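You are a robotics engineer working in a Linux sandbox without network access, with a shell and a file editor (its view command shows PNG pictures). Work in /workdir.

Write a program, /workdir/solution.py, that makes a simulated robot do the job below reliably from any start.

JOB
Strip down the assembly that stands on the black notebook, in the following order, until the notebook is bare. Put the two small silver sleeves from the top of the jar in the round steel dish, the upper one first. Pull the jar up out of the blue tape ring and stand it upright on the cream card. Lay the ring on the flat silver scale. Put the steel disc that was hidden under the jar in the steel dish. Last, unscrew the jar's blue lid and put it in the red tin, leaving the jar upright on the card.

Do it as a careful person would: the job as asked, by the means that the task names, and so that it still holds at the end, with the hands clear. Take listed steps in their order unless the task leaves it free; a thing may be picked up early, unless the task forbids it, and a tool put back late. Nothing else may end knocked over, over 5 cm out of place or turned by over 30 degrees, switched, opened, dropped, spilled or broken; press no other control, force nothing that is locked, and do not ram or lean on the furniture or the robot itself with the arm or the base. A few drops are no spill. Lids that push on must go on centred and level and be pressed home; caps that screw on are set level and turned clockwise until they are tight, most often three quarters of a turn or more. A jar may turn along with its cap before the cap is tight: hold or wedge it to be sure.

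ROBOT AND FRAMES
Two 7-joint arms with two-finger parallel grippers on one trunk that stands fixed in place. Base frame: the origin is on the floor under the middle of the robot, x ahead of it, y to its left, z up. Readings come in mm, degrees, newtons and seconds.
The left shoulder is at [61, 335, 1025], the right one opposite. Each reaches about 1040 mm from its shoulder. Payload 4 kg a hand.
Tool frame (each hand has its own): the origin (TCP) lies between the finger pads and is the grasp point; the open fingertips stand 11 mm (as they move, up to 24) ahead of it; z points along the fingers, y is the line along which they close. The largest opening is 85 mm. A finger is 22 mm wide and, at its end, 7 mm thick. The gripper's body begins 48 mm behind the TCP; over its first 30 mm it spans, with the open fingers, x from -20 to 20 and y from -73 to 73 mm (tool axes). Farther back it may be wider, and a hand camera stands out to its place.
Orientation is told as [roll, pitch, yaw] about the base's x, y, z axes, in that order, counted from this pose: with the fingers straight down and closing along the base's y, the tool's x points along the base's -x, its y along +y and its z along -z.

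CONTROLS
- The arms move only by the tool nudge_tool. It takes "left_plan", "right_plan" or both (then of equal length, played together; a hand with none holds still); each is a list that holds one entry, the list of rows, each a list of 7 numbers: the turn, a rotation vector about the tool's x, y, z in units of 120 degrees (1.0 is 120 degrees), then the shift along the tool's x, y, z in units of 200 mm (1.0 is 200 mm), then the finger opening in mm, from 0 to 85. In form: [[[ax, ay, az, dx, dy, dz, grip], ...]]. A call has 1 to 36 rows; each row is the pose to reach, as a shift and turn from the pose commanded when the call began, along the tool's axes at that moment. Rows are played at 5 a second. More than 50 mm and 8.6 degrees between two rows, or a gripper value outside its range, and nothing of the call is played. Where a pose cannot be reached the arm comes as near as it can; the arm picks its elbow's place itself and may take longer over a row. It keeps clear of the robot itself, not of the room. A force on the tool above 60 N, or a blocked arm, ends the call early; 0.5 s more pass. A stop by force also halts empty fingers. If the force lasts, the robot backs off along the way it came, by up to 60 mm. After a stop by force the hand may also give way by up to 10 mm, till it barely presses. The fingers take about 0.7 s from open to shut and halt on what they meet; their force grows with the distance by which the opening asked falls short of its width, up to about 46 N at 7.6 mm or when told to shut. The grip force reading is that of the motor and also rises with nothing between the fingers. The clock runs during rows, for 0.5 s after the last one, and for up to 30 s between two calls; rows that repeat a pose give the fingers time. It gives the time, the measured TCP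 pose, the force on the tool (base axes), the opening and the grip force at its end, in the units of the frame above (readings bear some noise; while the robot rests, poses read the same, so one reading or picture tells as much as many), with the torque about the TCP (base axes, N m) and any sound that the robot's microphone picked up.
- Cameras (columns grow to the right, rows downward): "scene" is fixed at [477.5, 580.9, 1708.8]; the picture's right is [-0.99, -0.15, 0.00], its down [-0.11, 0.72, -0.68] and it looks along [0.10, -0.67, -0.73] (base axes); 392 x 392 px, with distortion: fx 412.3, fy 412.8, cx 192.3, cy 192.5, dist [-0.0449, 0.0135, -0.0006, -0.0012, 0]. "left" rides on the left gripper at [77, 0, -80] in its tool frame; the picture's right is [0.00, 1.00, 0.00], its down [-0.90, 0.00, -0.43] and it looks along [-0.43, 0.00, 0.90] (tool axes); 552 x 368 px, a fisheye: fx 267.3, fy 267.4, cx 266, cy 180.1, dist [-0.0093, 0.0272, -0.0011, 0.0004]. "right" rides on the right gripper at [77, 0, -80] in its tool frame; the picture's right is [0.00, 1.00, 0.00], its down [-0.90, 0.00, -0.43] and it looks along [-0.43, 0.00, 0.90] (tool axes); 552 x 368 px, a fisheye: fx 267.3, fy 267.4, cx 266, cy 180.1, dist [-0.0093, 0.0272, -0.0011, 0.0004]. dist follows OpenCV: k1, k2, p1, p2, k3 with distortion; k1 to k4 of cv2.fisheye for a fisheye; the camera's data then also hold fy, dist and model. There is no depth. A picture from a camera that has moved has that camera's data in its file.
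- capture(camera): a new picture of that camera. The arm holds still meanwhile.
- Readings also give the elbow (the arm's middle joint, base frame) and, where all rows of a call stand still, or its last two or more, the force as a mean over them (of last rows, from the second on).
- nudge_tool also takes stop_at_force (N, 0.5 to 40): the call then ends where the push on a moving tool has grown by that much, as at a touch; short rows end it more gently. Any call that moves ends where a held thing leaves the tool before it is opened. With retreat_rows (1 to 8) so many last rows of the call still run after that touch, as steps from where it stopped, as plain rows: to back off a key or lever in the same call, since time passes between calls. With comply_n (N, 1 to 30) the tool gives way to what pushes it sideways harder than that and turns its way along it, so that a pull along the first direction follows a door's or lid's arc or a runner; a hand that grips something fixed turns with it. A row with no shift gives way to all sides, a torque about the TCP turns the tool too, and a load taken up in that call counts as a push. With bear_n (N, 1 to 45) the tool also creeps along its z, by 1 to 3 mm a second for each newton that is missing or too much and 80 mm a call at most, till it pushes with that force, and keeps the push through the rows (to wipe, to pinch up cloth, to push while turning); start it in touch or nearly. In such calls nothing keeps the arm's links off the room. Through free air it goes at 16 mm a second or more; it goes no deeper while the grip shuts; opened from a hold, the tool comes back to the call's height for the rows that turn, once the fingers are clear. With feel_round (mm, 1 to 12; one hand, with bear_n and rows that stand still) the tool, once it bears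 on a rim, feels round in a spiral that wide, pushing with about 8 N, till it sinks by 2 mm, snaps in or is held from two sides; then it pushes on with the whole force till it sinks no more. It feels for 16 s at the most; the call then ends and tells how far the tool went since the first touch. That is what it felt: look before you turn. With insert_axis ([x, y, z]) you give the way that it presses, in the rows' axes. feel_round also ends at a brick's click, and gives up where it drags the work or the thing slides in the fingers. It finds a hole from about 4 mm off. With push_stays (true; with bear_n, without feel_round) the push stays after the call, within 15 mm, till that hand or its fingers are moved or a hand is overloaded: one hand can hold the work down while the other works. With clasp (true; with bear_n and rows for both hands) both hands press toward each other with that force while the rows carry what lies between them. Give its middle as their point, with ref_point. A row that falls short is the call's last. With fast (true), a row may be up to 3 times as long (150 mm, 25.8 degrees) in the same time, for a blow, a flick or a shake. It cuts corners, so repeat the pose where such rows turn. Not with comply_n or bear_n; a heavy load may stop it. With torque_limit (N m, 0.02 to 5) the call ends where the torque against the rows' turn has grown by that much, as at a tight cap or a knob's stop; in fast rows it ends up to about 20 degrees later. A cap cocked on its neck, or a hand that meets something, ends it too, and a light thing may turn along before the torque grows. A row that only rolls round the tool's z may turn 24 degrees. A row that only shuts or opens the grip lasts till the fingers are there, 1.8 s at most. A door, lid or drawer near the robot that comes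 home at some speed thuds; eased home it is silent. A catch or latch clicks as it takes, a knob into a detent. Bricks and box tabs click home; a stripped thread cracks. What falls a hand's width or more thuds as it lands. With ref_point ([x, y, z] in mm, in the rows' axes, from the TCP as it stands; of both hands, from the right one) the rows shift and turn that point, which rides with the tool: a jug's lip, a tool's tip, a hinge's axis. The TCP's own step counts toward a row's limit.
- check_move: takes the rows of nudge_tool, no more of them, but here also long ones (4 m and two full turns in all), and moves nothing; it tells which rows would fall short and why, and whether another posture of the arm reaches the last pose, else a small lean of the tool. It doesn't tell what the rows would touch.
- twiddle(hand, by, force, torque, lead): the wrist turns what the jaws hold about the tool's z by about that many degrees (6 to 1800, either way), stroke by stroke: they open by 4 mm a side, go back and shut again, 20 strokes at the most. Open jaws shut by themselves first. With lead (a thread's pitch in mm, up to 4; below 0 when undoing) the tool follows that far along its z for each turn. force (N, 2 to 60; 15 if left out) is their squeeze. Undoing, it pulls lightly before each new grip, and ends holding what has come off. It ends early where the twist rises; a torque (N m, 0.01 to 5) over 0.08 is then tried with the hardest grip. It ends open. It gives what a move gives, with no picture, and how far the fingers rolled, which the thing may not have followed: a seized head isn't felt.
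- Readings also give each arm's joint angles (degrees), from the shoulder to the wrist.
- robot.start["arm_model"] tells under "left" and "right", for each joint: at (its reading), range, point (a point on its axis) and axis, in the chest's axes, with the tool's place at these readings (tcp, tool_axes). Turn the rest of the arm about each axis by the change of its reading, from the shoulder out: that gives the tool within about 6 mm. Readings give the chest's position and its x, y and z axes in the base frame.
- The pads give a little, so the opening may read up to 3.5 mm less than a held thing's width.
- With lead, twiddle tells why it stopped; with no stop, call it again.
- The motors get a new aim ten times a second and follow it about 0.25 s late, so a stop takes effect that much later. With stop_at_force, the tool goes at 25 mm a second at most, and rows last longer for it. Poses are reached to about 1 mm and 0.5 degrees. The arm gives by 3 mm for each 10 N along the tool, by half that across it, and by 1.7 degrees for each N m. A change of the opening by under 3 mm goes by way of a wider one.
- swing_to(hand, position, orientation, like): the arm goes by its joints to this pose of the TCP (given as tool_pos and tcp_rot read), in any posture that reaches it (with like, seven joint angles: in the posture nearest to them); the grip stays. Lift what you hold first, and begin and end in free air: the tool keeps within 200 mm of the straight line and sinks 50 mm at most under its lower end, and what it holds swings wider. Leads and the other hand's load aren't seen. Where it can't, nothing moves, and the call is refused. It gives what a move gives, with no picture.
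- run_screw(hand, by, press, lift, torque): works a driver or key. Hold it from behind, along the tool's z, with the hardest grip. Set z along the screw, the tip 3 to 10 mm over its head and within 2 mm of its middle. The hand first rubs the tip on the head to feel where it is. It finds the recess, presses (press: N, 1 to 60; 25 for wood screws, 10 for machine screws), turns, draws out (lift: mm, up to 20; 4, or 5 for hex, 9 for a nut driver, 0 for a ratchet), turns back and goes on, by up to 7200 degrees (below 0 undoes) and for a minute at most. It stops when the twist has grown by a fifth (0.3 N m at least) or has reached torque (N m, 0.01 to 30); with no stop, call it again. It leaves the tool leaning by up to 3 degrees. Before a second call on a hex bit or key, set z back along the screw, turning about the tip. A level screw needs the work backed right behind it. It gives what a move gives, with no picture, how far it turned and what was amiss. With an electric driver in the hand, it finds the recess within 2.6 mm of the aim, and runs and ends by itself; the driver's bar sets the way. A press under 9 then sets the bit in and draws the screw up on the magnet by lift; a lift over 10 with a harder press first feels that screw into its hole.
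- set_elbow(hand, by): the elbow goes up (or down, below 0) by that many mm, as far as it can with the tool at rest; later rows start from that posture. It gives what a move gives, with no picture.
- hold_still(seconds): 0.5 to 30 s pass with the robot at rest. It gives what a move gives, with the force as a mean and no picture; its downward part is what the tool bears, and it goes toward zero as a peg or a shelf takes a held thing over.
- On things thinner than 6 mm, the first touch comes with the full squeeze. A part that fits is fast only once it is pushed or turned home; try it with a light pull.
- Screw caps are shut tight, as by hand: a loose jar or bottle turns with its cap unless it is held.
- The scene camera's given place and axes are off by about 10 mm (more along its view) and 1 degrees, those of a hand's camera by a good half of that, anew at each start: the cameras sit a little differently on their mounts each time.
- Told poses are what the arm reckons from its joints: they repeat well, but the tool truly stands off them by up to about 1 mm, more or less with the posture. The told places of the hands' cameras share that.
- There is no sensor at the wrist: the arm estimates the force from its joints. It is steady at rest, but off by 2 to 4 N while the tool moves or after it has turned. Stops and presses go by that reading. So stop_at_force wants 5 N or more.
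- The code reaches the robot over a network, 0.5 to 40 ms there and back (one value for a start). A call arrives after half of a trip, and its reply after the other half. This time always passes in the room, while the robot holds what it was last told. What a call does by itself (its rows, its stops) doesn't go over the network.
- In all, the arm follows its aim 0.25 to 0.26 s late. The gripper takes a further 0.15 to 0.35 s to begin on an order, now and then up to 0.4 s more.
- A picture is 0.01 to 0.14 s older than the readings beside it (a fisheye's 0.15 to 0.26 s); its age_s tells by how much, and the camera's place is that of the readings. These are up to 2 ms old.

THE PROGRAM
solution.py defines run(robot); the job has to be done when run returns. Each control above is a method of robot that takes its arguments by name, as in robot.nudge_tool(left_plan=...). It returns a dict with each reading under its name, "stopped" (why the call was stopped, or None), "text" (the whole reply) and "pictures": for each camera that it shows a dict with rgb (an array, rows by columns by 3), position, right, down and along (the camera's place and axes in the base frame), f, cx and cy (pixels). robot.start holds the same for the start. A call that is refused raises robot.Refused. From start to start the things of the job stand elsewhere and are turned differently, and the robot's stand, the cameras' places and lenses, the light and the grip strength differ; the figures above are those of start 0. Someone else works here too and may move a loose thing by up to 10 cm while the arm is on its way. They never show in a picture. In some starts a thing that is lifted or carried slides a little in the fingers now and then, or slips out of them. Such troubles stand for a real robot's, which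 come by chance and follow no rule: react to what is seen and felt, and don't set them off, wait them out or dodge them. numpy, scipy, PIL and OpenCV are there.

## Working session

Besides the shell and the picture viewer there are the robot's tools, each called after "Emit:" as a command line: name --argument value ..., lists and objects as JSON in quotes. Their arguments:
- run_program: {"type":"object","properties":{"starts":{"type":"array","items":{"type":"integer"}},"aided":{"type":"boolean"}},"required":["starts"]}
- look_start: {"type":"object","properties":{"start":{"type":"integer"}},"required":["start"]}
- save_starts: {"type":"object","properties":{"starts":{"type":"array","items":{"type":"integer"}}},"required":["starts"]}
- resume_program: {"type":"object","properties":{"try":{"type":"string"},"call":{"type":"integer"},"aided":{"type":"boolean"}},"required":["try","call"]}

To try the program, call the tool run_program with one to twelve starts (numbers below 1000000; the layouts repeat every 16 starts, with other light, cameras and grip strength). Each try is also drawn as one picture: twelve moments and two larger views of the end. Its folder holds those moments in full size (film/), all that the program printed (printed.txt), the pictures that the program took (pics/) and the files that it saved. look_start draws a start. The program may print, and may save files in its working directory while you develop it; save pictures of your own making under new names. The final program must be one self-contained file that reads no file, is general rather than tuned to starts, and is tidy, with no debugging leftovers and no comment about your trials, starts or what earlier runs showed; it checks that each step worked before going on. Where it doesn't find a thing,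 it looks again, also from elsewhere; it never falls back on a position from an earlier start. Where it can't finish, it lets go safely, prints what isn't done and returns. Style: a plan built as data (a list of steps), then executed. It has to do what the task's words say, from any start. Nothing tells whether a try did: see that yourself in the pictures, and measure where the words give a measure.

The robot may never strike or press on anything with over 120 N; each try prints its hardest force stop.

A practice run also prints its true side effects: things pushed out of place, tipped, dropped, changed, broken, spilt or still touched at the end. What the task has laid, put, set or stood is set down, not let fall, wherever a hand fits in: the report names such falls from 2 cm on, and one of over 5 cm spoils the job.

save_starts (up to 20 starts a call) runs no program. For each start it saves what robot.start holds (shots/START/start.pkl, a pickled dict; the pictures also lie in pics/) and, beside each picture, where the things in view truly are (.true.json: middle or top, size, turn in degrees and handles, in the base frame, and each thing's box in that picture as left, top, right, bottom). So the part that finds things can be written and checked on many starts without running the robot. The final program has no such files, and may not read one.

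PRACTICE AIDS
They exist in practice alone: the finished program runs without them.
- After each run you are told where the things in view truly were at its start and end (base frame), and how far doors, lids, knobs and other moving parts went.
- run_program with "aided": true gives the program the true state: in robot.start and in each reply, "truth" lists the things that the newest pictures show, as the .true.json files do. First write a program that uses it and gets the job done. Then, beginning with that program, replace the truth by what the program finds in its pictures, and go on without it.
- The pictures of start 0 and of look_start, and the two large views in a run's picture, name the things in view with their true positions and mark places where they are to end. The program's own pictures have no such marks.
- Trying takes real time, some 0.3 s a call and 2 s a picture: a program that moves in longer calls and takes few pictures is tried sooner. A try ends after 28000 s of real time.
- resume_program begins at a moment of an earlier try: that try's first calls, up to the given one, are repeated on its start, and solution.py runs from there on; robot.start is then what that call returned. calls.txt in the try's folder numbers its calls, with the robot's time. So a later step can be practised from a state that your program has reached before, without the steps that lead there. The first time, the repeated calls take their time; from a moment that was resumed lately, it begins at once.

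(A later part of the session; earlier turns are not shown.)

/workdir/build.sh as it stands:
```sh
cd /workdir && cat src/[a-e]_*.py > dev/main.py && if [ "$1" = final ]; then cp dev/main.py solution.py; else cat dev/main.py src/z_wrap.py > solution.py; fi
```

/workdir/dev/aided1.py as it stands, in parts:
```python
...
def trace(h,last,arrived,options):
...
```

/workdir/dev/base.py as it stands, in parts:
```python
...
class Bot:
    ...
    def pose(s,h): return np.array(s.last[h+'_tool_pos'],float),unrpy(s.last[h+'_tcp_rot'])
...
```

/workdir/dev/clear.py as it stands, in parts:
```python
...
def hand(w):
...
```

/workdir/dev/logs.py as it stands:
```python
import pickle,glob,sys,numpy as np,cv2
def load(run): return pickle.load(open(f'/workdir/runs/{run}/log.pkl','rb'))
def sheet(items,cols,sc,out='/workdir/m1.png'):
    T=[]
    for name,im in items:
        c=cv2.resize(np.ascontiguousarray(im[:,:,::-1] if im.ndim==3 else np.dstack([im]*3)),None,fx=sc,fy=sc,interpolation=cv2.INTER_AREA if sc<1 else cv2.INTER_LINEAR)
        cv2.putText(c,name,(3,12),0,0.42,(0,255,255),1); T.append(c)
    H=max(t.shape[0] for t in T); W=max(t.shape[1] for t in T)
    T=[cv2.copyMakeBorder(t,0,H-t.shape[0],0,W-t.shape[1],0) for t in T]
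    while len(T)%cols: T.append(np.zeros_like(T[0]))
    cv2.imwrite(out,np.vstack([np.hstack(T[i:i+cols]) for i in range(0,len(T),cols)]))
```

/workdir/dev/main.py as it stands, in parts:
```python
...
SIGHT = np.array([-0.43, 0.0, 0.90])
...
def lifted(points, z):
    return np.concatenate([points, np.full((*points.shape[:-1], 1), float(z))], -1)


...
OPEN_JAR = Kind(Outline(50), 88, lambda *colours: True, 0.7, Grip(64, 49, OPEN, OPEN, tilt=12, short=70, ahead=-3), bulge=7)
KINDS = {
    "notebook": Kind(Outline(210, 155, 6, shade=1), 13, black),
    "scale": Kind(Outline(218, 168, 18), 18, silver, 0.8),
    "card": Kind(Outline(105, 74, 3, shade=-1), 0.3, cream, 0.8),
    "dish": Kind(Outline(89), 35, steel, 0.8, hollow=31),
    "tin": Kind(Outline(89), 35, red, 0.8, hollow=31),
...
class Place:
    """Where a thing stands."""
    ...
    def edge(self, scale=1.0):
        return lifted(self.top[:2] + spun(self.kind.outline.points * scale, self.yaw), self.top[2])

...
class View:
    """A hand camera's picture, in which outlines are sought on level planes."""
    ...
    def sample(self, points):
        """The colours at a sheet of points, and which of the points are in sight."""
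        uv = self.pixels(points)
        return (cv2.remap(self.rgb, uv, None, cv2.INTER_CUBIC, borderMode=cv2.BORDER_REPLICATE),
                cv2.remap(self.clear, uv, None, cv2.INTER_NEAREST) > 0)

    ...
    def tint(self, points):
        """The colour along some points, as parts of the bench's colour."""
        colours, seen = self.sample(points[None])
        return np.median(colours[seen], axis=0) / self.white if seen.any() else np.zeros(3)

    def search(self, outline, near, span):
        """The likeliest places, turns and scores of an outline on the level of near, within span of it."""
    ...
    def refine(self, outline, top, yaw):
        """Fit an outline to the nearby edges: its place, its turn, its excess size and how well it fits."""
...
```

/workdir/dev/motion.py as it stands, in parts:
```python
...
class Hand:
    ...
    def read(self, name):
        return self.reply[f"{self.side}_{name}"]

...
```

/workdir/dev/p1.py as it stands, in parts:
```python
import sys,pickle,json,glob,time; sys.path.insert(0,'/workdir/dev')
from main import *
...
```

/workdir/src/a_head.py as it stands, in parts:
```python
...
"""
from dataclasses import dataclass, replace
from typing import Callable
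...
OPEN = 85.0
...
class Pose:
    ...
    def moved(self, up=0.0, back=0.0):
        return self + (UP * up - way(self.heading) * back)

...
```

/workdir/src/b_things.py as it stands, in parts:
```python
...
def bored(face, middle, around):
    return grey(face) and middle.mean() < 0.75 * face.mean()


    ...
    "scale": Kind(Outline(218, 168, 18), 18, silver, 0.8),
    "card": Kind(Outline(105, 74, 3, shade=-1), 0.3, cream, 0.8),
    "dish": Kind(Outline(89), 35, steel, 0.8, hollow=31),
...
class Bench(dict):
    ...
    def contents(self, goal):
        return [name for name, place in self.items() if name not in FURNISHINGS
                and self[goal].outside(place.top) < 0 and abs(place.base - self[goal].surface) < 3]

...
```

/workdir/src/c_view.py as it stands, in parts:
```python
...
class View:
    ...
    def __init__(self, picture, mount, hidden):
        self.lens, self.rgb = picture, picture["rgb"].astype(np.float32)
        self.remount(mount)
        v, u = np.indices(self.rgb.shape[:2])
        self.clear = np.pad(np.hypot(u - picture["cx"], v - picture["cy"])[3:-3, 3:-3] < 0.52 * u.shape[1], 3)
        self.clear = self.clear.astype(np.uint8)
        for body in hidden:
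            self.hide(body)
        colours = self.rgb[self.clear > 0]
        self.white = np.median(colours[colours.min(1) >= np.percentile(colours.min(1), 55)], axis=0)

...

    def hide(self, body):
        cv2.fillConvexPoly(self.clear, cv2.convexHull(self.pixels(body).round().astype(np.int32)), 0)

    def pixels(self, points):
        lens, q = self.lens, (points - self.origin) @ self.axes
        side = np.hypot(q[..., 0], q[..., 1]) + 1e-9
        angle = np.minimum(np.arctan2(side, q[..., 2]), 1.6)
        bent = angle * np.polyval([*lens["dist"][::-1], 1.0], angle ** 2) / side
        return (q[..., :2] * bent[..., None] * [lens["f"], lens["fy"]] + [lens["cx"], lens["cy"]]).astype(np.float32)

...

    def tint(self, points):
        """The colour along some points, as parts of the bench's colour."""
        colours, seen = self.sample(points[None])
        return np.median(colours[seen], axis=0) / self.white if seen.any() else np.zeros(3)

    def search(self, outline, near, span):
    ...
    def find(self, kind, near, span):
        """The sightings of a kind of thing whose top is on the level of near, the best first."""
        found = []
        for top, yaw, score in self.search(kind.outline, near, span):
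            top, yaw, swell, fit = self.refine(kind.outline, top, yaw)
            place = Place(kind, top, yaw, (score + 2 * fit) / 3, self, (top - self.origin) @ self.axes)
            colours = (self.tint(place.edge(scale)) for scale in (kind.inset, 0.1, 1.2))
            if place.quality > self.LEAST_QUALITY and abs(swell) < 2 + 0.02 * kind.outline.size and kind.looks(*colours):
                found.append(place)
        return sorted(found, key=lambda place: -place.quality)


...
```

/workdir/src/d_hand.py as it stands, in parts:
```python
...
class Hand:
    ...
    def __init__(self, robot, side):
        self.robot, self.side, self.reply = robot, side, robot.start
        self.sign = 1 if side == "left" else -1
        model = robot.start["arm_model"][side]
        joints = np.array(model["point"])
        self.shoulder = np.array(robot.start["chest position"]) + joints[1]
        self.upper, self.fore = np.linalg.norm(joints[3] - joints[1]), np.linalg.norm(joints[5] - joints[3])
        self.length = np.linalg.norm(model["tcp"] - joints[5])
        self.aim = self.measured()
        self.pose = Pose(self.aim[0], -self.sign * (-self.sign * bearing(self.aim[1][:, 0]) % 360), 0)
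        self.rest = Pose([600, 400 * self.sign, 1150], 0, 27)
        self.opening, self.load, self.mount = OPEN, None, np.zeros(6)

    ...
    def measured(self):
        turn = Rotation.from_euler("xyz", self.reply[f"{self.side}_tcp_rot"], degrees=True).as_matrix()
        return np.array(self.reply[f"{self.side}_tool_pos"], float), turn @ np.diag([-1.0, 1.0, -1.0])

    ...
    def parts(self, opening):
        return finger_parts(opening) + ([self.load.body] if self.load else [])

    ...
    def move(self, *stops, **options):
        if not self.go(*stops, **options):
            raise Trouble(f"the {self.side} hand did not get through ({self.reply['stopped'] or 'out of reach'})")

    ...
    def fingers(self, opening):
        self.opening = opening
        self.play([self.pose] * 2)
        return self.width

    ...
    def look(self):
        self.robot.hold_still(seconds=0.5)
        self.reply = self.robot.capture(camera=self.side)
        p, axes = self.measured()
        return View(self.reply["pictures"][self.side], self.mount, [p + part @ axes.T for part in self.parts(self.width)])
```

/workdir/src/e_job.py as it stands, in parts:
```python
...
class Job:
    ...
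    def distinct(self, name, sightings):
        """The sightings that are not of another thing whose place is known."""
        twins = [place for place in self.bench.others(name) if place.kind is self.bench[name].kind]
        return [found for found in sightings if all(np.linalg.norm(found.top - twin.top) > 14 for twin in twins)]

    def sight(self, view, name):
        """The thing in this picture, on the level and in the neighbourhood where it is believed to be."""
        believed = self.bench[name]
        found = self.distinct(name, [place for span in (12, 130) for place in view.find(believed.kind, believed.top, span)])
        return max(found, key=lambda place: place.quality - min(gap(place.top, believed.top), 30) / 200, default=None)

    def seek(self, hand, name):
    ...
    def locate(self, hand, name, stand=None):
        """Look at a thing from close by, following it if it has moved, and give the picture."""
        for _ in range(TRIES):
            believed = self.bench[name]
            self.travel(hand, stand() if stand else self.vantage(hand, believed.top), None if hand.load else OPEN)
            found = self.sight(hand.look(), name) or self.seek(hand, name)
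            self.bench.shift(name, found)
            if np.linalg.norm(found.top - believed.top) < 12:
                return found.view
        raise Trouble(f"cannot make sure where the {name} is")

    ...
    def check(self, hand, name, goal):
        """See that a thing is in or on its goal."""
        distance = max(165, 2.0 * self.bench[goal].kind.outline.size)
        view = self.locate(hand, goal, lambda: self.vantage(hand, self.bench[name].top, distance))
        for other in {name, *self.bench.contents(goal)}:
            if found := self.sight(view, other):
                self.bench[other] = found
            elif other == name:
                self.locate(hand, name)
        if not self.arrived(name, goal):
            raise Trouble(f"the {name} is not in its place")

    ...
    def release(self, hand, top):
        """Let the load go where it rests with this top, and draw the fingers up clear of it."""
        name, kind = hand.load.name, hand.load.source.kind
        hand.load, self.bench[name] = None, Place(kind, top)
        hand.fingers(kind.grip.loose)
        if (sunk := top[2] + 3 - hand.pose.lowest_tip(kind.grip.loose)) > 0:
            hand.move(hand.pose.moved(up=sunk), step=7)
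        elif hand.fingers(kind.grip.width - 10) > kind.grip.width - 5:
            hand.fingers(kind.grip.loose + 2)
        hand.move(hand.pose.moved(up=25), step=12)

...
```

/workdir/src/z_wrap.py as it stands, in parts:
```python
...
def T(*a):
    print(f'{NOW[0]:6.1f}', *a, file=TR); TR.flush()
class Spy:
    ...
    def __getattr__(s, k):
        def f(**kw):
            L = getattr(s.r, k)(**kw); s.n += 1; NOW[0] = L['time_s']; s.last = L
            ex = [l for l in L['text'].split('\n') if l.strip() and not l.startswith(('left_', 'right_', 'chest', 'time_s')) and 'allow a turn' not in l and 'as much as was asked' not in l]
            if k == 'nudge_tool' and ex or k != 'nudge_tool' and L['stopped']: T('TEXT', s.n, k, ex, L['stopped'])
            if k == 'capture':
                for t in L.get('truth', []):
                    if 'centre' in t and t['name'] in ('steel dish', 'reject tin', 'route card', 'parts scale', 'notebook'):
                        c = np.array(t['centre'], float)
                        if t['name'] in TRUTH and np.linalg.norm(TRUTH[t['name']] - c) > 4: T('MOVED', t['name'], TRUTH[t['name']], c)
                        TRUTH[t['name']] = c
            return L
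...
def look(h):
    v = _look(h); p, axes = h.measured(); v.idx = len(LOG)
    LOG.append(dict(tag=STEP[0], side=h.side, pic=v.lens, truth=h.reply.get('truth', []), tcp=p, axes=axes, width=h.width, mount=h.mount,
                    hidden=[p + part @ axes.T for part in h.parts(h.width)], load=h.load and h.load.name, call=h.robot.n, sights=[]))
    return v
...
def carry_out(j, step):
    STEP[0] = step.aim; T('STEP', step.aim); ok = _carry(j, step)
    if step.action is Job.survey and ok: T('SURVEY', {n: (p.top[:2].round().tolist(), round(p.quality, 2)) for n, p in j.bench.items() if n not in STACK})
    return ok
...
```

Emit:
run_program --starts '[48,53]' --aided true

```text
start 48: the program ran to its end; ended at 14 s after 5 calls; force stops 0; side effects: none; picture: runs/011_start48/film.png
truly, at the start (base frame, mm): aluminium spacer middle [670.0, -6.0, 1046.0], turned -90.0 degrees; steel dish middle [661.0, 210.0, 918.0], turned 131.0 degrees; aluminium spacer middle [670.0, -6.0, 1026.0], turned -90.0 degrees; sample jar middle [670.0, -6.0, 969.0], turned -90.0 degrees; route card middle [526.0, -213.0, 900.0], turned 92.0 degrees; masking tape middle [670.0, -6.0, 925.0], turned -90.0 degrees; parts scale pan top [688.0, -366.0, 918.0], turned -90.0 degrees; steel disc middle [670.0, -6.0, 919.0], turned -90.0 degrees; reject tin middle [668.0, -197.0, 918.0], turned 101.0 degrees; jar lid middle [670.0, -6.0, 1009.0], turned -90.0 degrees; notebook middle [670.0, -6.0, 906.0], turned -90.0 degrees; parts scale tare button middle [584.0, -421.0, 919.0], slid to -0.0 (shut 0.0, open 2.0)
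truly, at the end (base frame, mm): aluminium spacer middle [670.0, -6.0, 1046.0], turned -90.0 degrees; steel dish middle [661.0, 210.0, 918.0], turned 131.0 degrees; aluminium spacer middle [670.0, -6.0, 1026.0], turned -90.0 degrees; sample jar middle [670.0, -6.0, 969.0], turned -90.0 degrees; route card middle [526.0, -213.0, 900.0], turned 92.0 degrees; masking tape middle [670.0, -6.0, 925.0], turned -90.0 degrees; parts scale pan top [688.0, -366.0, 918.0], turned -90.0 degrees; steel disc middle [670.0, -6.0, 919.0], turned -90.0 degrees; reject tin middle [668.0, -197.0, 918.0], turned 101.0 degrees; jar lid middle [670.0, -6.0, 1009.0], turned -90.0 degrees; parts scale tare button middle [584.0, -421.0, 919.0], slid to -0.0 (shut 0.0, open 2.0); parts scale middle [670.0, -366.0, 909.0], turned -90.0 degrees; notebook middle [670.0, -6.0, 906.0], turned -90.0 degrees; orange switch cable middle [913.0, -554.0, 1069.0]
truly, parts that move: parts scale tare button slides from 0 (shut) to 2 (open) mm: -0 at the start, -0 to -0 on the way, -0 at the end
~~~~~~~~~^^^^^^^^^^^^^^^^^^^^
  File "solution.py", line 656, in survey
    views[hand].append(view := hand.look())
                               ~~~~~~~~~^^
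  File "solution.py", line 1083, in look
    v = _look(h); p, axes = h.measured(); v.idx = len(LOG)
  File "solution.py", line 571, in look
    self.reply = self.robot.capture(camera=self.side)
                 ~~~~~~~~~~~~~~~~~~^^^^^^^^^^^^^^^^^^
  File "solution.py", line 1061, in f
    L = getattr(s.r, k)(**kw); s.n += 1; NOW[0] = L['time_s']; s.last = L
                                                  ~^^^^^^^^^^
KeyError: 'time_s'

start 53: the program ran to its end; ended at 15 s after 5 calls; force stops 0; side effects: none; picture: runs/011_start53/film.png
truly, at the start (base frame, mm): aluminium spacer middle [670.0, 175.0, 1046.0], turned -90.0 degrees; steel dish middle [813.0, 540.0, 918.0], turned 148.0 degrees; aluminium spacer middle [670.0, 175.0, 1026.0], turned -90.0 degrees; sample jar middle [670.0, 175.0, 969.0], turned -90.0 degrees; route card middle [542.0, 4.0, 900.0], turned 108.0 degrees; masking tape middle [670.0, 175.0, 925.0], turned -90.0 degrees; parts scale pan top [688.0, -185.0, 918.0], turned -90.0 degrees; steel disc middle [670.0, 175.0, 919.0], turned -90.0 degrees; reject tin middle [723.0, -5.0, 918.0], turned 5.0 degrees; parts scale tare button middle [584.0, -240.0, 919.0], slid to -0.0 (shut 0.0, open 2.0); parts scale middle [670.0, -185.0, 909.0], turned -90.0 degrees
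truly, at the end (base frame, mm): aluminium spacer middle [670.0, 175.0, 1046.0], turned -90.0 degrees; steel dish middle [813.0, 540.0, 918.0], turned 148.0 degrees; aluminium spacer middle [670.0, 175.0, 1026.0], turned -90.0 degrees; sample jar middle [670.0, 175.0, 969.0], turned -90.0 degrees; route card middle [542.0, 4.0, 900.0], turned 108.0 degrees; masking tape middle [670.0, 175.0, 925.0], turned -90.0 degrees; parts scale pan top [688.0, -185.0, 918.0], turned -90.0 degrees; steel disc middle [670.0, 175.0, 919.0], turned -90.0 degrees; reject tin middle [723.0, -5.0, 918.0], turned 5.0 degrees; jar lid middle [670.0, 175.0, 1009.0], turned -90.0 degrees; notebook middle [670.0, 175.0, 906.0], turned -90.0 degrees; parts scale tare button middle [584.0, -240.0, 919.0], slid to -0.0 (shut 0.0, open 2.0); parts scale middle [670.0, -185.0, 909.0], turned -90.0 degrees; orange switch cable middle [913.0, -454.0, 1069.0]; start button middle [795.0, -662.0, 962.0], slid to -0.0 (shut 0.0, open 4.0); focus button middle [795.0, -720.0, 962.0], slid to -0.0 (shut 0.0, open 4.0)
truly, parts that move: parts scale tare button slides from 0 (shut) to 2 (open) mm: -0 at the start, -0 to -0 on the way, -0 at the end; start button slides from 0 (shut) to 4 (open) mm: -0 at the start, -0 to -0 on the way, -0 at the end; focus button slides from 0 (shut) to 4 (open) mm: -0 at the start, -0 to -0 on the way, -0 at the end
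~~~~~~~~~^^^^^^^^^^^^^^^^^^^^
  File "solution.py", line 656, in survey
    views[hand].append(view := hand.look())
                               ~~~~~~~~~^^
  File "solution.py", line 1083, in look
    v = _look(h); p, axes = h.measured(); v.idx = len(LOG)
  File "solution.py", line 571, in look
    self.reply = self.robot.capture(camera=self.side)
                 ~~~~~~~~~~~~~~~~~~^^^^^^^^^^^^^^^^^^
  File "solution.py", line 1061, in f
    L = getattr(s.r, k)(**kw); s.n += 1; NOW[0] = L['time_s']; s.last = L
                                                  ~^^^^^^^^^^
KeyError: 'time_s'
```

```bash
cd /workdir && python3 - <<'EOF'
s=open('src/d_hand.py').read()
s=s.replace('''        self.robot.hold_still(seconds=0.5)
        self.reply = self.robot.capture(camera=self.side)
        p, axes = self.measured()
        return View(self.reply["pictures"][self.side], self.mount, [p + part @ axes.T for part in self.parts(self.width)])''','''        self.reply = self.robot.hold_still(seconds=0.5)
        picture = self.robot.capture(camera=self.side)["pictures"][self.side]
        p, axes = self.measured()
        return View(picture, self.mount, [p + part @ axes.T for part in self.parts(self.width)])''')
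open('src/d_hand.py','w').write(s)
s=open('src/z_wrap.py').read()
s=s.replace("NOW[0] = L['time_s']; s.last = L","NOW[0] = L.get('time_s', NOW[0]); s.last = L").replace("truth=h.reply.get('truth', [])","truth=h.robot.last.get('truth', [])").replace("and L['stopped']: T(","and L.get('stopped'): T(")
open('src/z_wrap.py','w').write(s)
EOF
sh build.sh
```

```text
(no output)
```

Emit:
run_program --starts '[48]' --aided true

```text
start 48: the program ran to its end; ended at 385 s after 234 calls; force stops 0; side effects: none; picture: runs/012_start48/film.png
truly, at the start (base frame, mm): aluminium spacer middle [670.0, -6.0, 1046.0], turned -90.0 degrees; steel dish middle [661.0, 210.0, 918.0], turned 131.0 degrees; aluminium spacer middle [670.0, -6.0, 1026.0], turned -90.0 degrees; sample jar middle [670.0, -6.0, 969.0], turned -90.0 degrees; route card middle [526.0, -213.0, 900.0], turned 92.0 degrees; masking tape middle [670.0, -6.0, 925.0], turned -90.0 degrees; parts scale pan top [688.0, -366.0, 918.0], turned -90.0 degrees; steel disc middle [670.0, -6.0, 919.0], turned -90.0 degrees; reject tin middle [668.0, -197.0, 918.0], turned 101.0 degrees; jar lid middle [670.0, -6.0, 1009.0], turned -90.0 degrees; notebook middle [670.0, -6.0, 906.0], turned -90.0 degrees; parts scale tare button middle [584.0, -421.0, 919.0], slid to -0.0 (shut 0.0, open 2.0)
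truly, at the end (base frame, mm): aluminium spacer middle [634.0, 202.0, 914.0], turned -65.0 degrees; steel dish middle [659.0, 210.0, 918.0], turned 131.0 degrees; aluminium spacer middle [640.0, 226.0, 914.0], turned -44.0 degrees; sample jar middle [525.0, -212.0, 944.0], turned -104.0 degrees; route card middle [527.0, -213.0, 900.0], turned 92.0 degrees; masking tape middle [684.0, -364.0, 930.0], turned -126.0 degrees; parts scale pan top [688.0, -366.0, 918.0], turned -90.0 degrees; steel disc middle [670.0, 207.0, 910.0], turned -74.0 degrees; reject tin middle [666.0, -190.0, 918.0], turned 100.0 degrees; parts scale tare button middle [584.0, -421.0, 919.0], slid to -0.0 (shut 0.0, open 2.0); parts scale middle [670.0, -366.0, 909.0], turned -90.0 degrees; vee block middle [790.0, 494.0, 914.0], turned -90.0 degrees; jar lid middle [666.0, -191.0, 911.0], turned -138.0 degrees; orange switch cable middle [913.0, -554.0, 1069.0]; aluminium tag middle [775.0, 594.0, 901.0], turned -93.0 degrees; aluminium tag middle [830.0, 594.0, 901.0], turned -89.0 degrees
truly, parts that move: parts scale tare button slides from 0 (shut) to 2 (open) mm: -0 at the start, -0 to -0 on the way, -0 at the end
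The job is done.
```

```bash
cd /workdir && cat > dev/tr.sh <<'EOF'
for d in "$@"; do echo "== $d"; grep -h "${P:-SIGHT\|SEEK\|SOUGHT\|MOUNT\|LOWER\|TROUBLE\|SHORT\|TEXT\|MOVED\|CRASH\|SURVEY}" $d/trace.txt | cut -c1-${W:-200}; done
EOF
sh dev/tr.sh runs/012_start48; grep -A14 "STEP put the lid" runs/012_start48/trace.txt | cut -c1-170
```

```text
== runs/012_start48
  72.4 MOUNT [ 3.86 -1.88  2.49 -0.59  0.13 -0.6 ] 0.29 [7, 8, 9, 5]
 100.2 MOUNT [-0.06  1.27 -8.87  0.15  0.37  0.41] 0.13 [8, 8, 8, 8]
 107.4 SURVEY {'ring': ([670.0, -5.0], np.float64(0.66)), 'notebook': ([671.0, -13.0], np.float64(0.8)), 'scale': ([670.0, -366.0], np.float64(0.9)), 'card': ([526.0, -213.0], np.float64(0.99)), 'dish
 112.3 SIGHT 18 upper sleeve [ 669.2   -5.9 1056. ] q1.00 moved0.7 err[-0.8  0.1  0. ]
 122.7 SIGHT 19 dish [661.3 209.2 935. ] q0.59 moved1.2 err[ 0.3 -0.8  0. ]
 129.7 LOWER -0.6
 135.7 SIGHT 20 dish [660.5 210.1 935. ] q0.59 moved1.2 err[-0.5  0.1  0. ]
 135.7 SIGHT 20 upper sleeve [660.4 209.  924. ] q0.97 moved1.2 err[-0.6 -0.   0. ]
 147.9 SIGHT 21 dish [659.6 209.1 935. ] q0.68 moved1.4 err[0.6 0.1 0. ]
 147.9 SIGHT 21 upper sleeve [633.6 201.8 924. ] q0.99 moved0.3 err[-1.4 -0.2  0. ]
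 151.7 SIGHT 22 lower sleeve [ 669.4   -5.6 1036. ] q1.00 moved0.3 err[-0.6  0.4  0. ]
 162.6 SIGHT 23 dish [658.6 208.1 935. ] q0.56 moved1.4 err[-0.4 -0.9  0. ]
 169.4 LOWER 0.8
 176.0 SIGHT 24 dish [659.  209.5 935. ] q0.55 moved1.5 err[0.  0.5 0. ]
 176.0 SIGHT 24 upper sleeve [634.8 202.2 924. ] q0.64 moved1.7 err[-0.2  0.2  0. ]
 176.0 SIGHT 24 lower sleeve [658.7 208.  924. ] q0.97 moved1.5 err[-0.3  0.   0. ]
 187.2 SIGHT 25 dish [659.  209.3 935. ] q0.69 moved0.1 err[ 0.  -0.7  0. ]
 187.2 SIGHT 25 upper sleeve [633.1 202.7 924. ] q0.98 moved1.8 err[-0.9 -0.3  0. ]
 187.2 SIGHT 25 lower sleeve [638.5 226.6 924. ] q0.98 moved1.3 err[-0.5 -0.4  0. ]
 194.8 SIGHT 26 jar [ 670.6   -7.9 1016. ] q0.52 moved2.6 err[ 0.6 -1.9  0. ]
 207.4 SIGHT 27 card [ 525.6 -213.8  900.3] q0.99 moved0.7 err[-0.4 -0.8  0.3]
 214.0 LOWER 1.0
 220.4 SIGHT 28 card NONE
 220.4 SEEK card
 223.9 SOUGHT card [ 525.9 -213.6  900.3] 0.7
 223.9 SIGHT 29 jar [ 525.1 -212.8  991.3] q0.90 moved1.1 err[ 0.1 -0.8 -0.7]
 230.2 SIGHT 30 ring [669.8  -7.2 938. ] q0.94 moved1.1 err[-0.2 -1.2  0. ]
 241.0 SIGHT 31 scale [ 669.6 -366.5  918. ] q0.68 moved0.7 err[-0.4 -0.5  0. ]
 247.7 LOWER -0.1
 254.3 SIGHT 32 scale [ 669.2 -366.9  918. ] q0.73 moved0.6 err[-0.8 -0.9  0. ]
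 254.3 SIGHT 32 ring [ 684.1 -364.7  943. ] q0.97 moved3.8 err[ 0.1 -0.7  0. ]
 261.7 SIGHT 33 disc [669.6  -6.1 925. ] q0.99 moved1.1 err[-0.4 -0.1  0. ]
 272.2 SIGHT 34 dish [659.  209.4 935. ] q0.68 moved0.1 err[-0.  -0.6  0. ]
 279.5 LOWER -0.1
 285.3 SIGHT 35 dish [658.1 209.4 935. ] q0.64 moved0.9 err[-0.9 -0.6  0. ]
 285.3 SIGHT 35 disc [669.  206.9 916. ] q0.78 moved0.3 err[-1.  -0.1  0. ]
 285.3 SIGHT 35 lower sleeve NONE
 285.3 SIGHT 35 upper sleeve NONE
 292.1 SIGHT 36 jar [ 524.6 -213.1  991.3] q0.96 moved0.6 err[-0.4 -1.1 -0.7]
 301.2 SIGHT 37 jar [ 524.9 -212.9  991.3] q0.98 moved0.4 err[-0.1 -0.9 -0.7]
 309.0 SIGHT 38 jar [ 524.4 -213.1  991.3] q0.77 moved0.5 err[ 0.4 -1.1 -0.7]
 368.0 SIGHT 39 tin [ 667.4 -198.2  935. ] q0.99 moved0.9 err[-0.6 -1.2  0. ]
 377.8 MOVED reject tin [ 668. -197.  918.] [ 666. -190.  918.]
 377.8 SIGHT 40 tin [ 665.  -190.9  935. ] q0.99 moved7.7 err[-1.  -0.9  0. ]
 377.8 SIGHT 40 lid [ 664.9 -191.6  919. ] q0.97 moved0.7 err[-1.1 -0.6  0. ]
 381.2 SIGHT 41 card [ 526.5 -214.   900.3] q0.82 moved0.7 err[-0.5 -1.   0.3]
 381.2 SIGHT 41 jar [ 524.8 -213.5  988.3] q0.96 moved0.2 err[-0.2 -1.5  0.3]
 364.9 STEP put the lid in the tin
 367.0 #220 r n8 [ 619.1 -208.7  993.5] h13 t12 o0 -> [618.5, -208.4, 992.5] F[0.1, -0.7, 1.7] w53.6 q[29, 31, 28, 79, -17, 62, 13] 
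 368.0 SIGHT 39 tin [ 667.4 -198.2  935. ] q0.99 moved0.9 err[-0.6 -1.2  0. ]
 369.5 #223 r n4 [ 667.2 -198.3  978.5] h13 t12 o0 -> [667.6, -198.2, 978.8] F[-2.0, -0.6, 0.6] w53.6 q[26, 38, 28, 68, -20, 66, 14] 
 372.2 #224 r n11 [ 667.2 -198.3  947.4] h13 t12 o0 -> [667.1, -199.1, 946.8] F[0.8, 0.6, -1.1] w53.6 q[26, 40, 27, 72, -20, 61, 14] 
 373.4 #225 r n2 [ 667.2 -198.3  947.4] h13 t12 o58 -> [667.3, -199.0, 948.7] F[-0.3, 1.1, 1.6] w57.6 q[26, 40, 27, 72, -20, 61, 14] 
 374.3 #226 r n2 [ 667.2 -198.3  947.4] h13 t12 o44 -> [668.3, -200.4, 950.9] F[0.6, 0.5, 3.7] w44.0 q[26, 39, 27, 72, -20, 60, 14] 
 375.4 #227 r n3 [ 667.2 -198.3  972.4] h13 t12 o44 -> [667.3, -197.7, 971.6] F[1.9, -0.1, -3.5] w43.5 q[26, 39, 27, 69, -20, 65, 14] 
 376.8 #228 r n4 [ 633.8 -205.7  978.5] h13 t25 o85 -> [633.6, -205.4, 978.0] F[2.2, 3.2, -2.3] w84.8 q[36, 27, 35, 94, -28, 41, 24] 
 377.8 MOVED reject tin [ 668. -197.  918.] [ 666. -190.  918.]
 377.8 SIGHT 40 tin [ 665.  -190.9  935. ] q0.99 moved7.7 err[-1.  -0.9  0. ]
 377.8 SIGHT 40 lid [ 664.9 -191.6  919. ] q0.97 moved0.7 err[-1.1 -0.6  0. ]
 377.8 STEP leave the jar upright on the card
 380.2 #231 r n8 [ 491.1 -221.8 1047.8] h15 t25 o85 -> [491.4, -221.4, 1046.7] F[1.6, 1.8, -1.7] w84.8 q[52, 3, 40, 110, -4, 43, 5] 
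 381.2 SIGHT 41 card [ 526.5 -214.   900.3] q0.82 moved0.7 err[-0.5 -1.   0.3]
```

View /workdir/runs/012_start48/film.png

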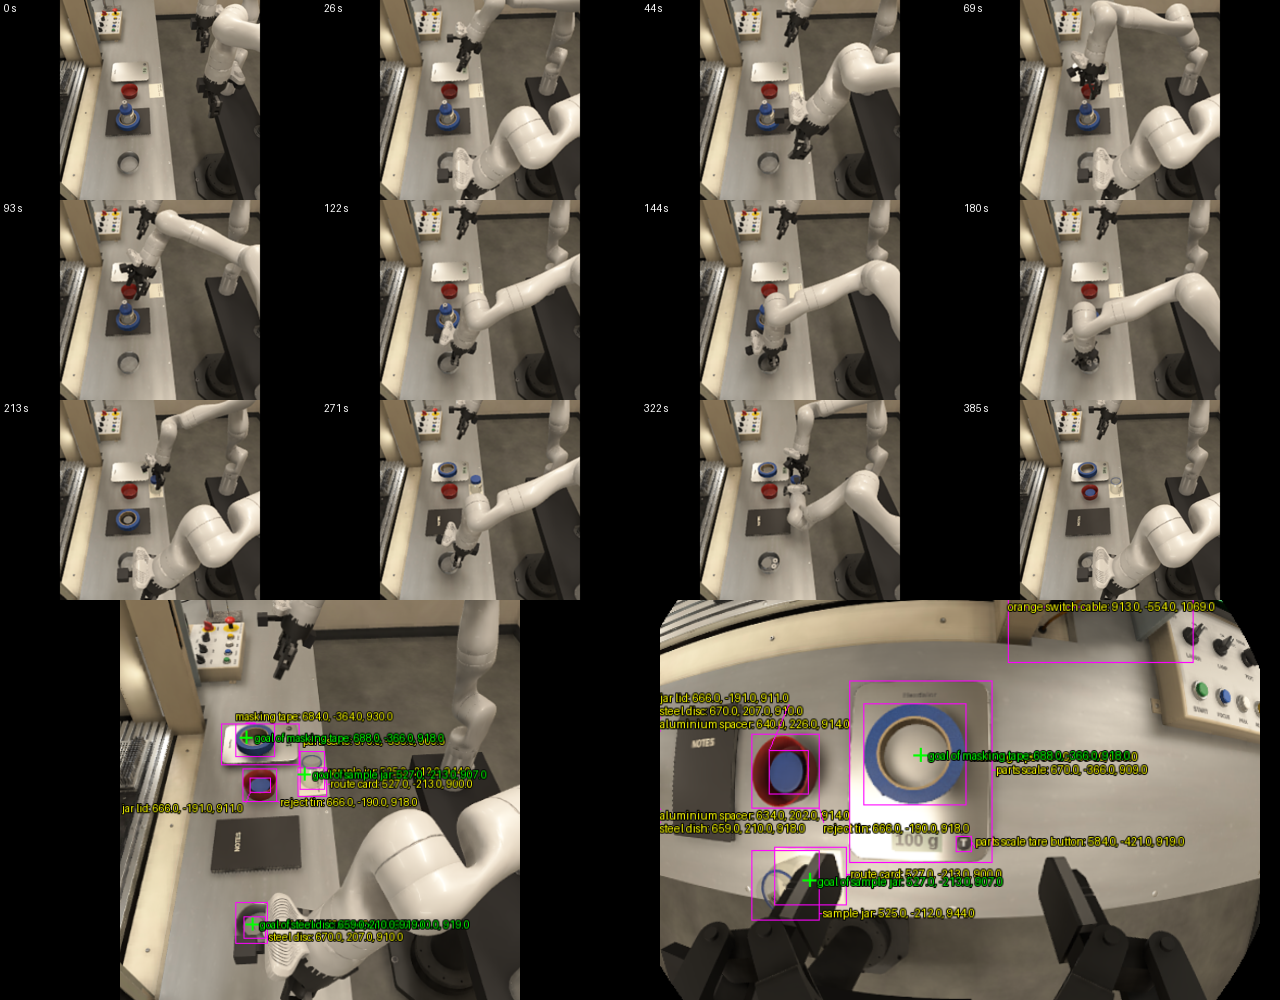

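```bash
cd /workdir && cat > dev/rv.py <<'EOF'
import sys,os,time,glob,pickle; sys.path.insert(0,'/workdir/dev')
from main import *
from logs import load,sheet
TN = {'jar': 'sample jar', 'dish': 'steel dish', 'tin': 'reject tin', 'card': 'route card', 'ring': 'masking tape', 'disc': 'steel disc',
      'lid': 'jar lid', 'scale': 'parts scale', 'notebook': 'notebook', 'upper sleeve': 'aluminium spacer', 'lower sleeve': 'aluminium spacer'}
def view(e,mount=None): return View(e['pic'],e['mount'] if mount is None else mount,e['hidden'])
def cands(v,kind,near,span):
    for top,yaw,score in v.search(kind.outline,near,span):
        top,yaw,sw,fit=v.refine(kind.outline,top,yaw); p=Place(kind,top,yaw)
        c=[v.tint(p.edge(s)) for s in(kind.inset,.1,1.2)]
        print('   ',top.round(1),f'yaw{yaw:.0f} s{score:.2f} f{fit:.2f} sw{sw:.1f}',c[0].round(2),c[1].mean().round(2),c[2].mean().round(2),kind.looks(*c))
def crop(v,c,r,n=300,mask=True):
    g=np.stack(np.meshgrid(np.linspace(r,-r,n),np.linspace(r,-r,n),indexing='ij'),-1)+c[:2]
    im,seen=v.sample(lifted(g,c[2])); im=im.clip(0,255)
    if mask: im[~seen]=im[~seen]*0.6+[0,60,0]
    return im.astype(np.uint8)
EOF
python3 - <<'EOF'
import sys; sys.path.insert(0,'/workdir/dev')
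from rv import *
L=load('012_start48'); it=[]
for i,name,r in((19,'dish',60),(24,'dish',60),(35,'upper sleeve',60),(26,'jar',60),(28,'card',80),(31,'scale',140),(38,'jar',60),(41,'jar',60)):
    e=L[i]; v=view(e); b=[s[1] for s in e['sights'] if s[0]==name][0]; print(i,name); cands(v,KINDS[name] if i!=41 else OPEN_JAR,b,12); it.append((f'{i} {name}',crop(v,b,r,380)))
sheet(it,4,1)
EOF
```

```text
19 dish
    [661.3 209.2 935. ] yaw0 s0.88 f0.44 sw-0.6 [0.44 0.44 0.45] 0.64 0.93 True
    [650.7 215.2 935. ] yaw-0 s0.37 f0.17 sw-0.7 [0.76 0.74 0.74] 0.83 0.9 True
    [663.  222.4 935. ] yaw-0 s0.25 f0.10 sw-0.2 [0.86 0.84 0.81] 0.47 0.93 True
    [649.4 202.3 935. ] yaw-0 s0.21 f0.09 sw-0.4 [0.92 0.91 0.89] 0.4 0.87 True
24 dish
    [659.  209.5 935. ] yaw0 s0.82 f0.42 sw0.0 [0.42 0.42 0.43] 1.26 0.9 True
    [652.  220.6 935. ] yaw-0 s0.27 f0.13 sw-0.1 [0.74 0.73 0.72] 0.56 0.91 True
    [666.1 220.6 935. ] yaw0 s0.27 f0.14 sw-0.1 [0.67 0.65 0.63] 0.93 0.9 True
    [646.3 202.3 935. ] yaw0 s0.27 f0.12 sw0.1 [0.7  0.68 0.67] 0.74 0.86 True
35 upper sleeve
    [633.7 202.6 924. ] yaw-0 s0.78 f0.35 sw0.3 [0.44 0.42 0.4 ] 0.33 0.17 False
    [635.7 203.3 924. ] yaw-0 s0.30 f0.30 sw0.8 [0.44 0.42 0.4 ] 0.3 0.23 True
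    [630.9 194.1 924. ] yaw-0 s0.29 f0.30 sw-0.2 [0.24 0.23 0.24] 0.46 0.37 False
    [628.5 201.  924. ] yaw-0 s0.28 f0.16 sw1.0 [0.41 0.4  0.38] 0.41 0.28 False
    [625.8 203.8 924. ] yaw0 s0.22 f0.19 sw-0.6 [0.26 0.25 0.26] 0.42 0.39 False
26 jar
    [ 670.6   -7.9 1016. ] yaw0 s0.83 f0.36 sw0.3 [0.39 0.5  0.85] 0.6 0.55 True
    [ 672.4    3.8 1016. ] yaw0 s0.36 f0.16 sw0.3 [0.43 0.54 0.84] 0.62 0.52 True
    [ 680.7  -12.6 1016. ] yaw0 s0.31 f0.20 sw0.3 [0.39 0.49 0.81] 0.53 0.42 True
    [ 6.802e+02 -8.000e-01  1.016e+03] yaw-0 s0.30 f0.20 sw0.4 [0.42 0.51 0.8 ] 0.56 0.46 True
    [ 664.9    1.6 1016. ] yaw0 s0.29 f0.20 sw0.4 [0.42 0.52 0.84] 0.69 0.55 True
28 card
    [ 525.4 -213.5  900.3] yaw92 s0.74 f0.73 sw0.1 [0.71 0.76 0.92] 0.63 0.85 False
31 scale
    [ 669.6 -366.5  918. ] yaw-0 s0.75 f0.65 sw-0.4 [0.89 0.88 0.84] 0.0 0.98 True
38 jar
    [ 524.4 -213.1  991.3] yaw-0 s0.86 f0.72 sw0.1 [0.59 0.72 1.15] 0.83 0.93 True
    [ 525.  -205.3  991.3] yaw0 s0.38 f0.17 sw0.9 [0.6  0.73 1.12] 0.85 0.7 True
    [ 521.6 -222.   991.3] yaw-0 s0.30 f0.15 sw1.0 [0.65 0.76 1.12] 0.81 0.86 True
    [ 530.8 -204.   991.3] yaw-0 s0.29 f0.16 sw-0.1 [0.71 0.82 1.1 ] 0.83 0.68 True
    [ 530.4 -222.3  991.3] yaw-0 s0.29 f0.17 sw0.8 [0.64 0.77 1.11] 0.77 0.98 True
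41 jar
    [ 524.8 -213.5  988.3] yaw0 s0.97 f0.96 sw-0.2 [1.12 1.09 1.01] 1.09 1.08 True
    [ 521.8 -205.4  988.3] yaw0 s0.48 f0.33 sw-0.1 [1.06 1.04 1.01] 1.05 0.94 True
    [ 526.9 -223.9  988.3] yaw0 s0.41 f0.29 sw-0.1 [1.02 0.99 0.92] 1.15 0.9 True
    [ 530.5 -210.3  988.3] yaw0 s0.34 f0.27 sw-0.6 [1.04 1.01 0.94] 1.19 1.03 True
    [ 519.6 -220.1  988.3] yaw-0 s0.30 f0.24 sw-0.6 [1.06 1.03 0.96] 0.95 0.81 True
```

View /workdir/m1.png

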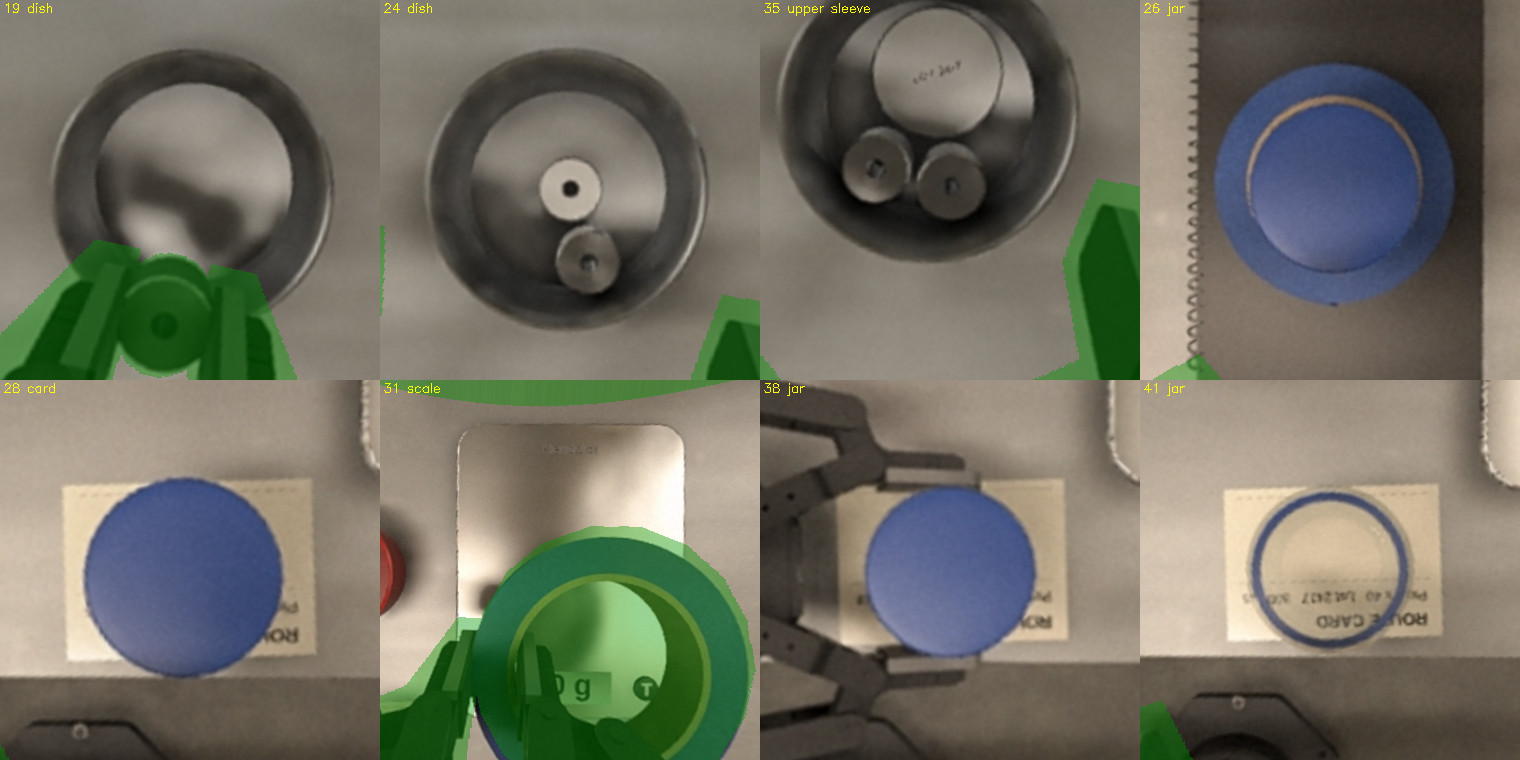

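```bash
cd /workdir && python3 - <<'EOF'
s=open('src/c_view.py').read()
s=s.replace('''        for body in hidden:
            self.hide(body)
''','''        self.clear = self.masked(hidden)
''').replace('''    def hide(self, body):
        cv2.fillConvexPoly(self.clear, cv2.convexHull(self.pixels(body).round().astype(np.int32)), 0)
''','''    def masked(self, bodies):
        clear = self.clear.copy()
        for body in bodies:
            cv2.fillConvexPoly(clear, cv2.convexHull(self.pixels(body).round().astype(np.int32)), 0)
        return clear

    def past(self, bodies):
        """The same view, leaving out what these bodies hide."""
        view = copy(self)
        view.clear = self.masked(bodies)
        return view
''')
s=s.replace('''    def tint(self, points):
        """The colour along some points, as parts of the bench's colour."""
        colours, seen = self.sample(points[None])
        return np.median(colours[seen], axis=0) / self.white if seen.any() else np.zeros(3)
''','''    def tint(self, points, percentile=50):
        """The colour along some points, as parts of the bench's colour."""
        colours, seen = self.sample(points[None])
        return np.percentile(colours[seen], percentile, axis=0) / self.white if seen.any() else np.zeros(3)
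''')
s=s.replace("colours = (self.tint(place.edge(scale)) for scale in (kind.inset, 0.1, 1.2))","colours = self.tint(place.edge(kind.inset)), self.tint(place.edge(0.18), 15), self.tint(place.edge(1.2))")
open('src/c_view.py','w').write(s)
s=open('src/a_head.py').read()
s=s.replace("from dataclasses","from copy import copy\nfrom dataclasses")
open('src/a_head.py','w').write(s)
s=open('src/b_things.py').read()
s=s.replace("0.3, cream, 0.8)","0.3, cream, 0.9)").replace("dip=9.5","dip=7.5").replace("middle.mean() < 0.75","middle.mean() < 0.85")
open('src/b_things.py','w').write(s)
s=open('src/d_hand.py').read()
s=s.replace("self.opening, self.load, self.mount = OPEN, None, np.zeros(6)","self.opening, self.load, self.mount, self.view = OPEN, None, np.zeros(6), None")
s=s.replace("        return View(picture, self.mount, [p + part @ axes.T for part in self.parts(self.width)])","        self.view = View(picture, self.mount, [p + part @ axes.T for part in self.parts(self.width)])\n        return self.view")
open('src/d_hand.py','w').write(s)
s=open('src/e_job.py').read()
s=s.replace('''        believed = self.bench[name]
        found = self.distinct(''','''        believed = self.bench[name]
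        if not believed.kind.hollow:
            view = view.past([self.bench[other].body() for other in self.bench.contents(name)])
        found = self.distinct(''')
s=s.replace('''following it if it has moved, and give the picture."""''','''following it if it has moved."""''').replace("                return found.view\n","                return\n")
s=s.replace("        view = self.locate(hand, goal, lambda","        self.locate(hand, goal, lambda").replace("self.sight(view, other):","self.sight(hand.view, other):")
s=s.replace("for other in {name, *self.bench.contents(goal)}:","for other in [other for other in self.bench.contents(goal) if other != name] + [name]:")
s=s.replace('''        elif hand.fingers(kind.grip.width - 10) > kind.grip.width - 5:
            hand.fingers(kind.grip.loose + 2)
''','''        else:
            # Narrowing the fingers frees them from a vessel's rim and shows that the load has left them.
            hand.opening = kind.grip.width - 10
            hand.move(*[hand.pose.moved(up=4)] * 5)
            if hand.width > kind.grip.width - 5:
                hand.fingers(kind.grip.wide)
''')
open('src/e_job.py','w').write(s)
s=open('src/z_wrap.py').read()
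s=s.replace("round(p.quality, 2))","round(float(p.quality), 2))")
open('src/z_wrap.py','w').write(s)
EOF
sh build.sh
```

```text
(no output)
```

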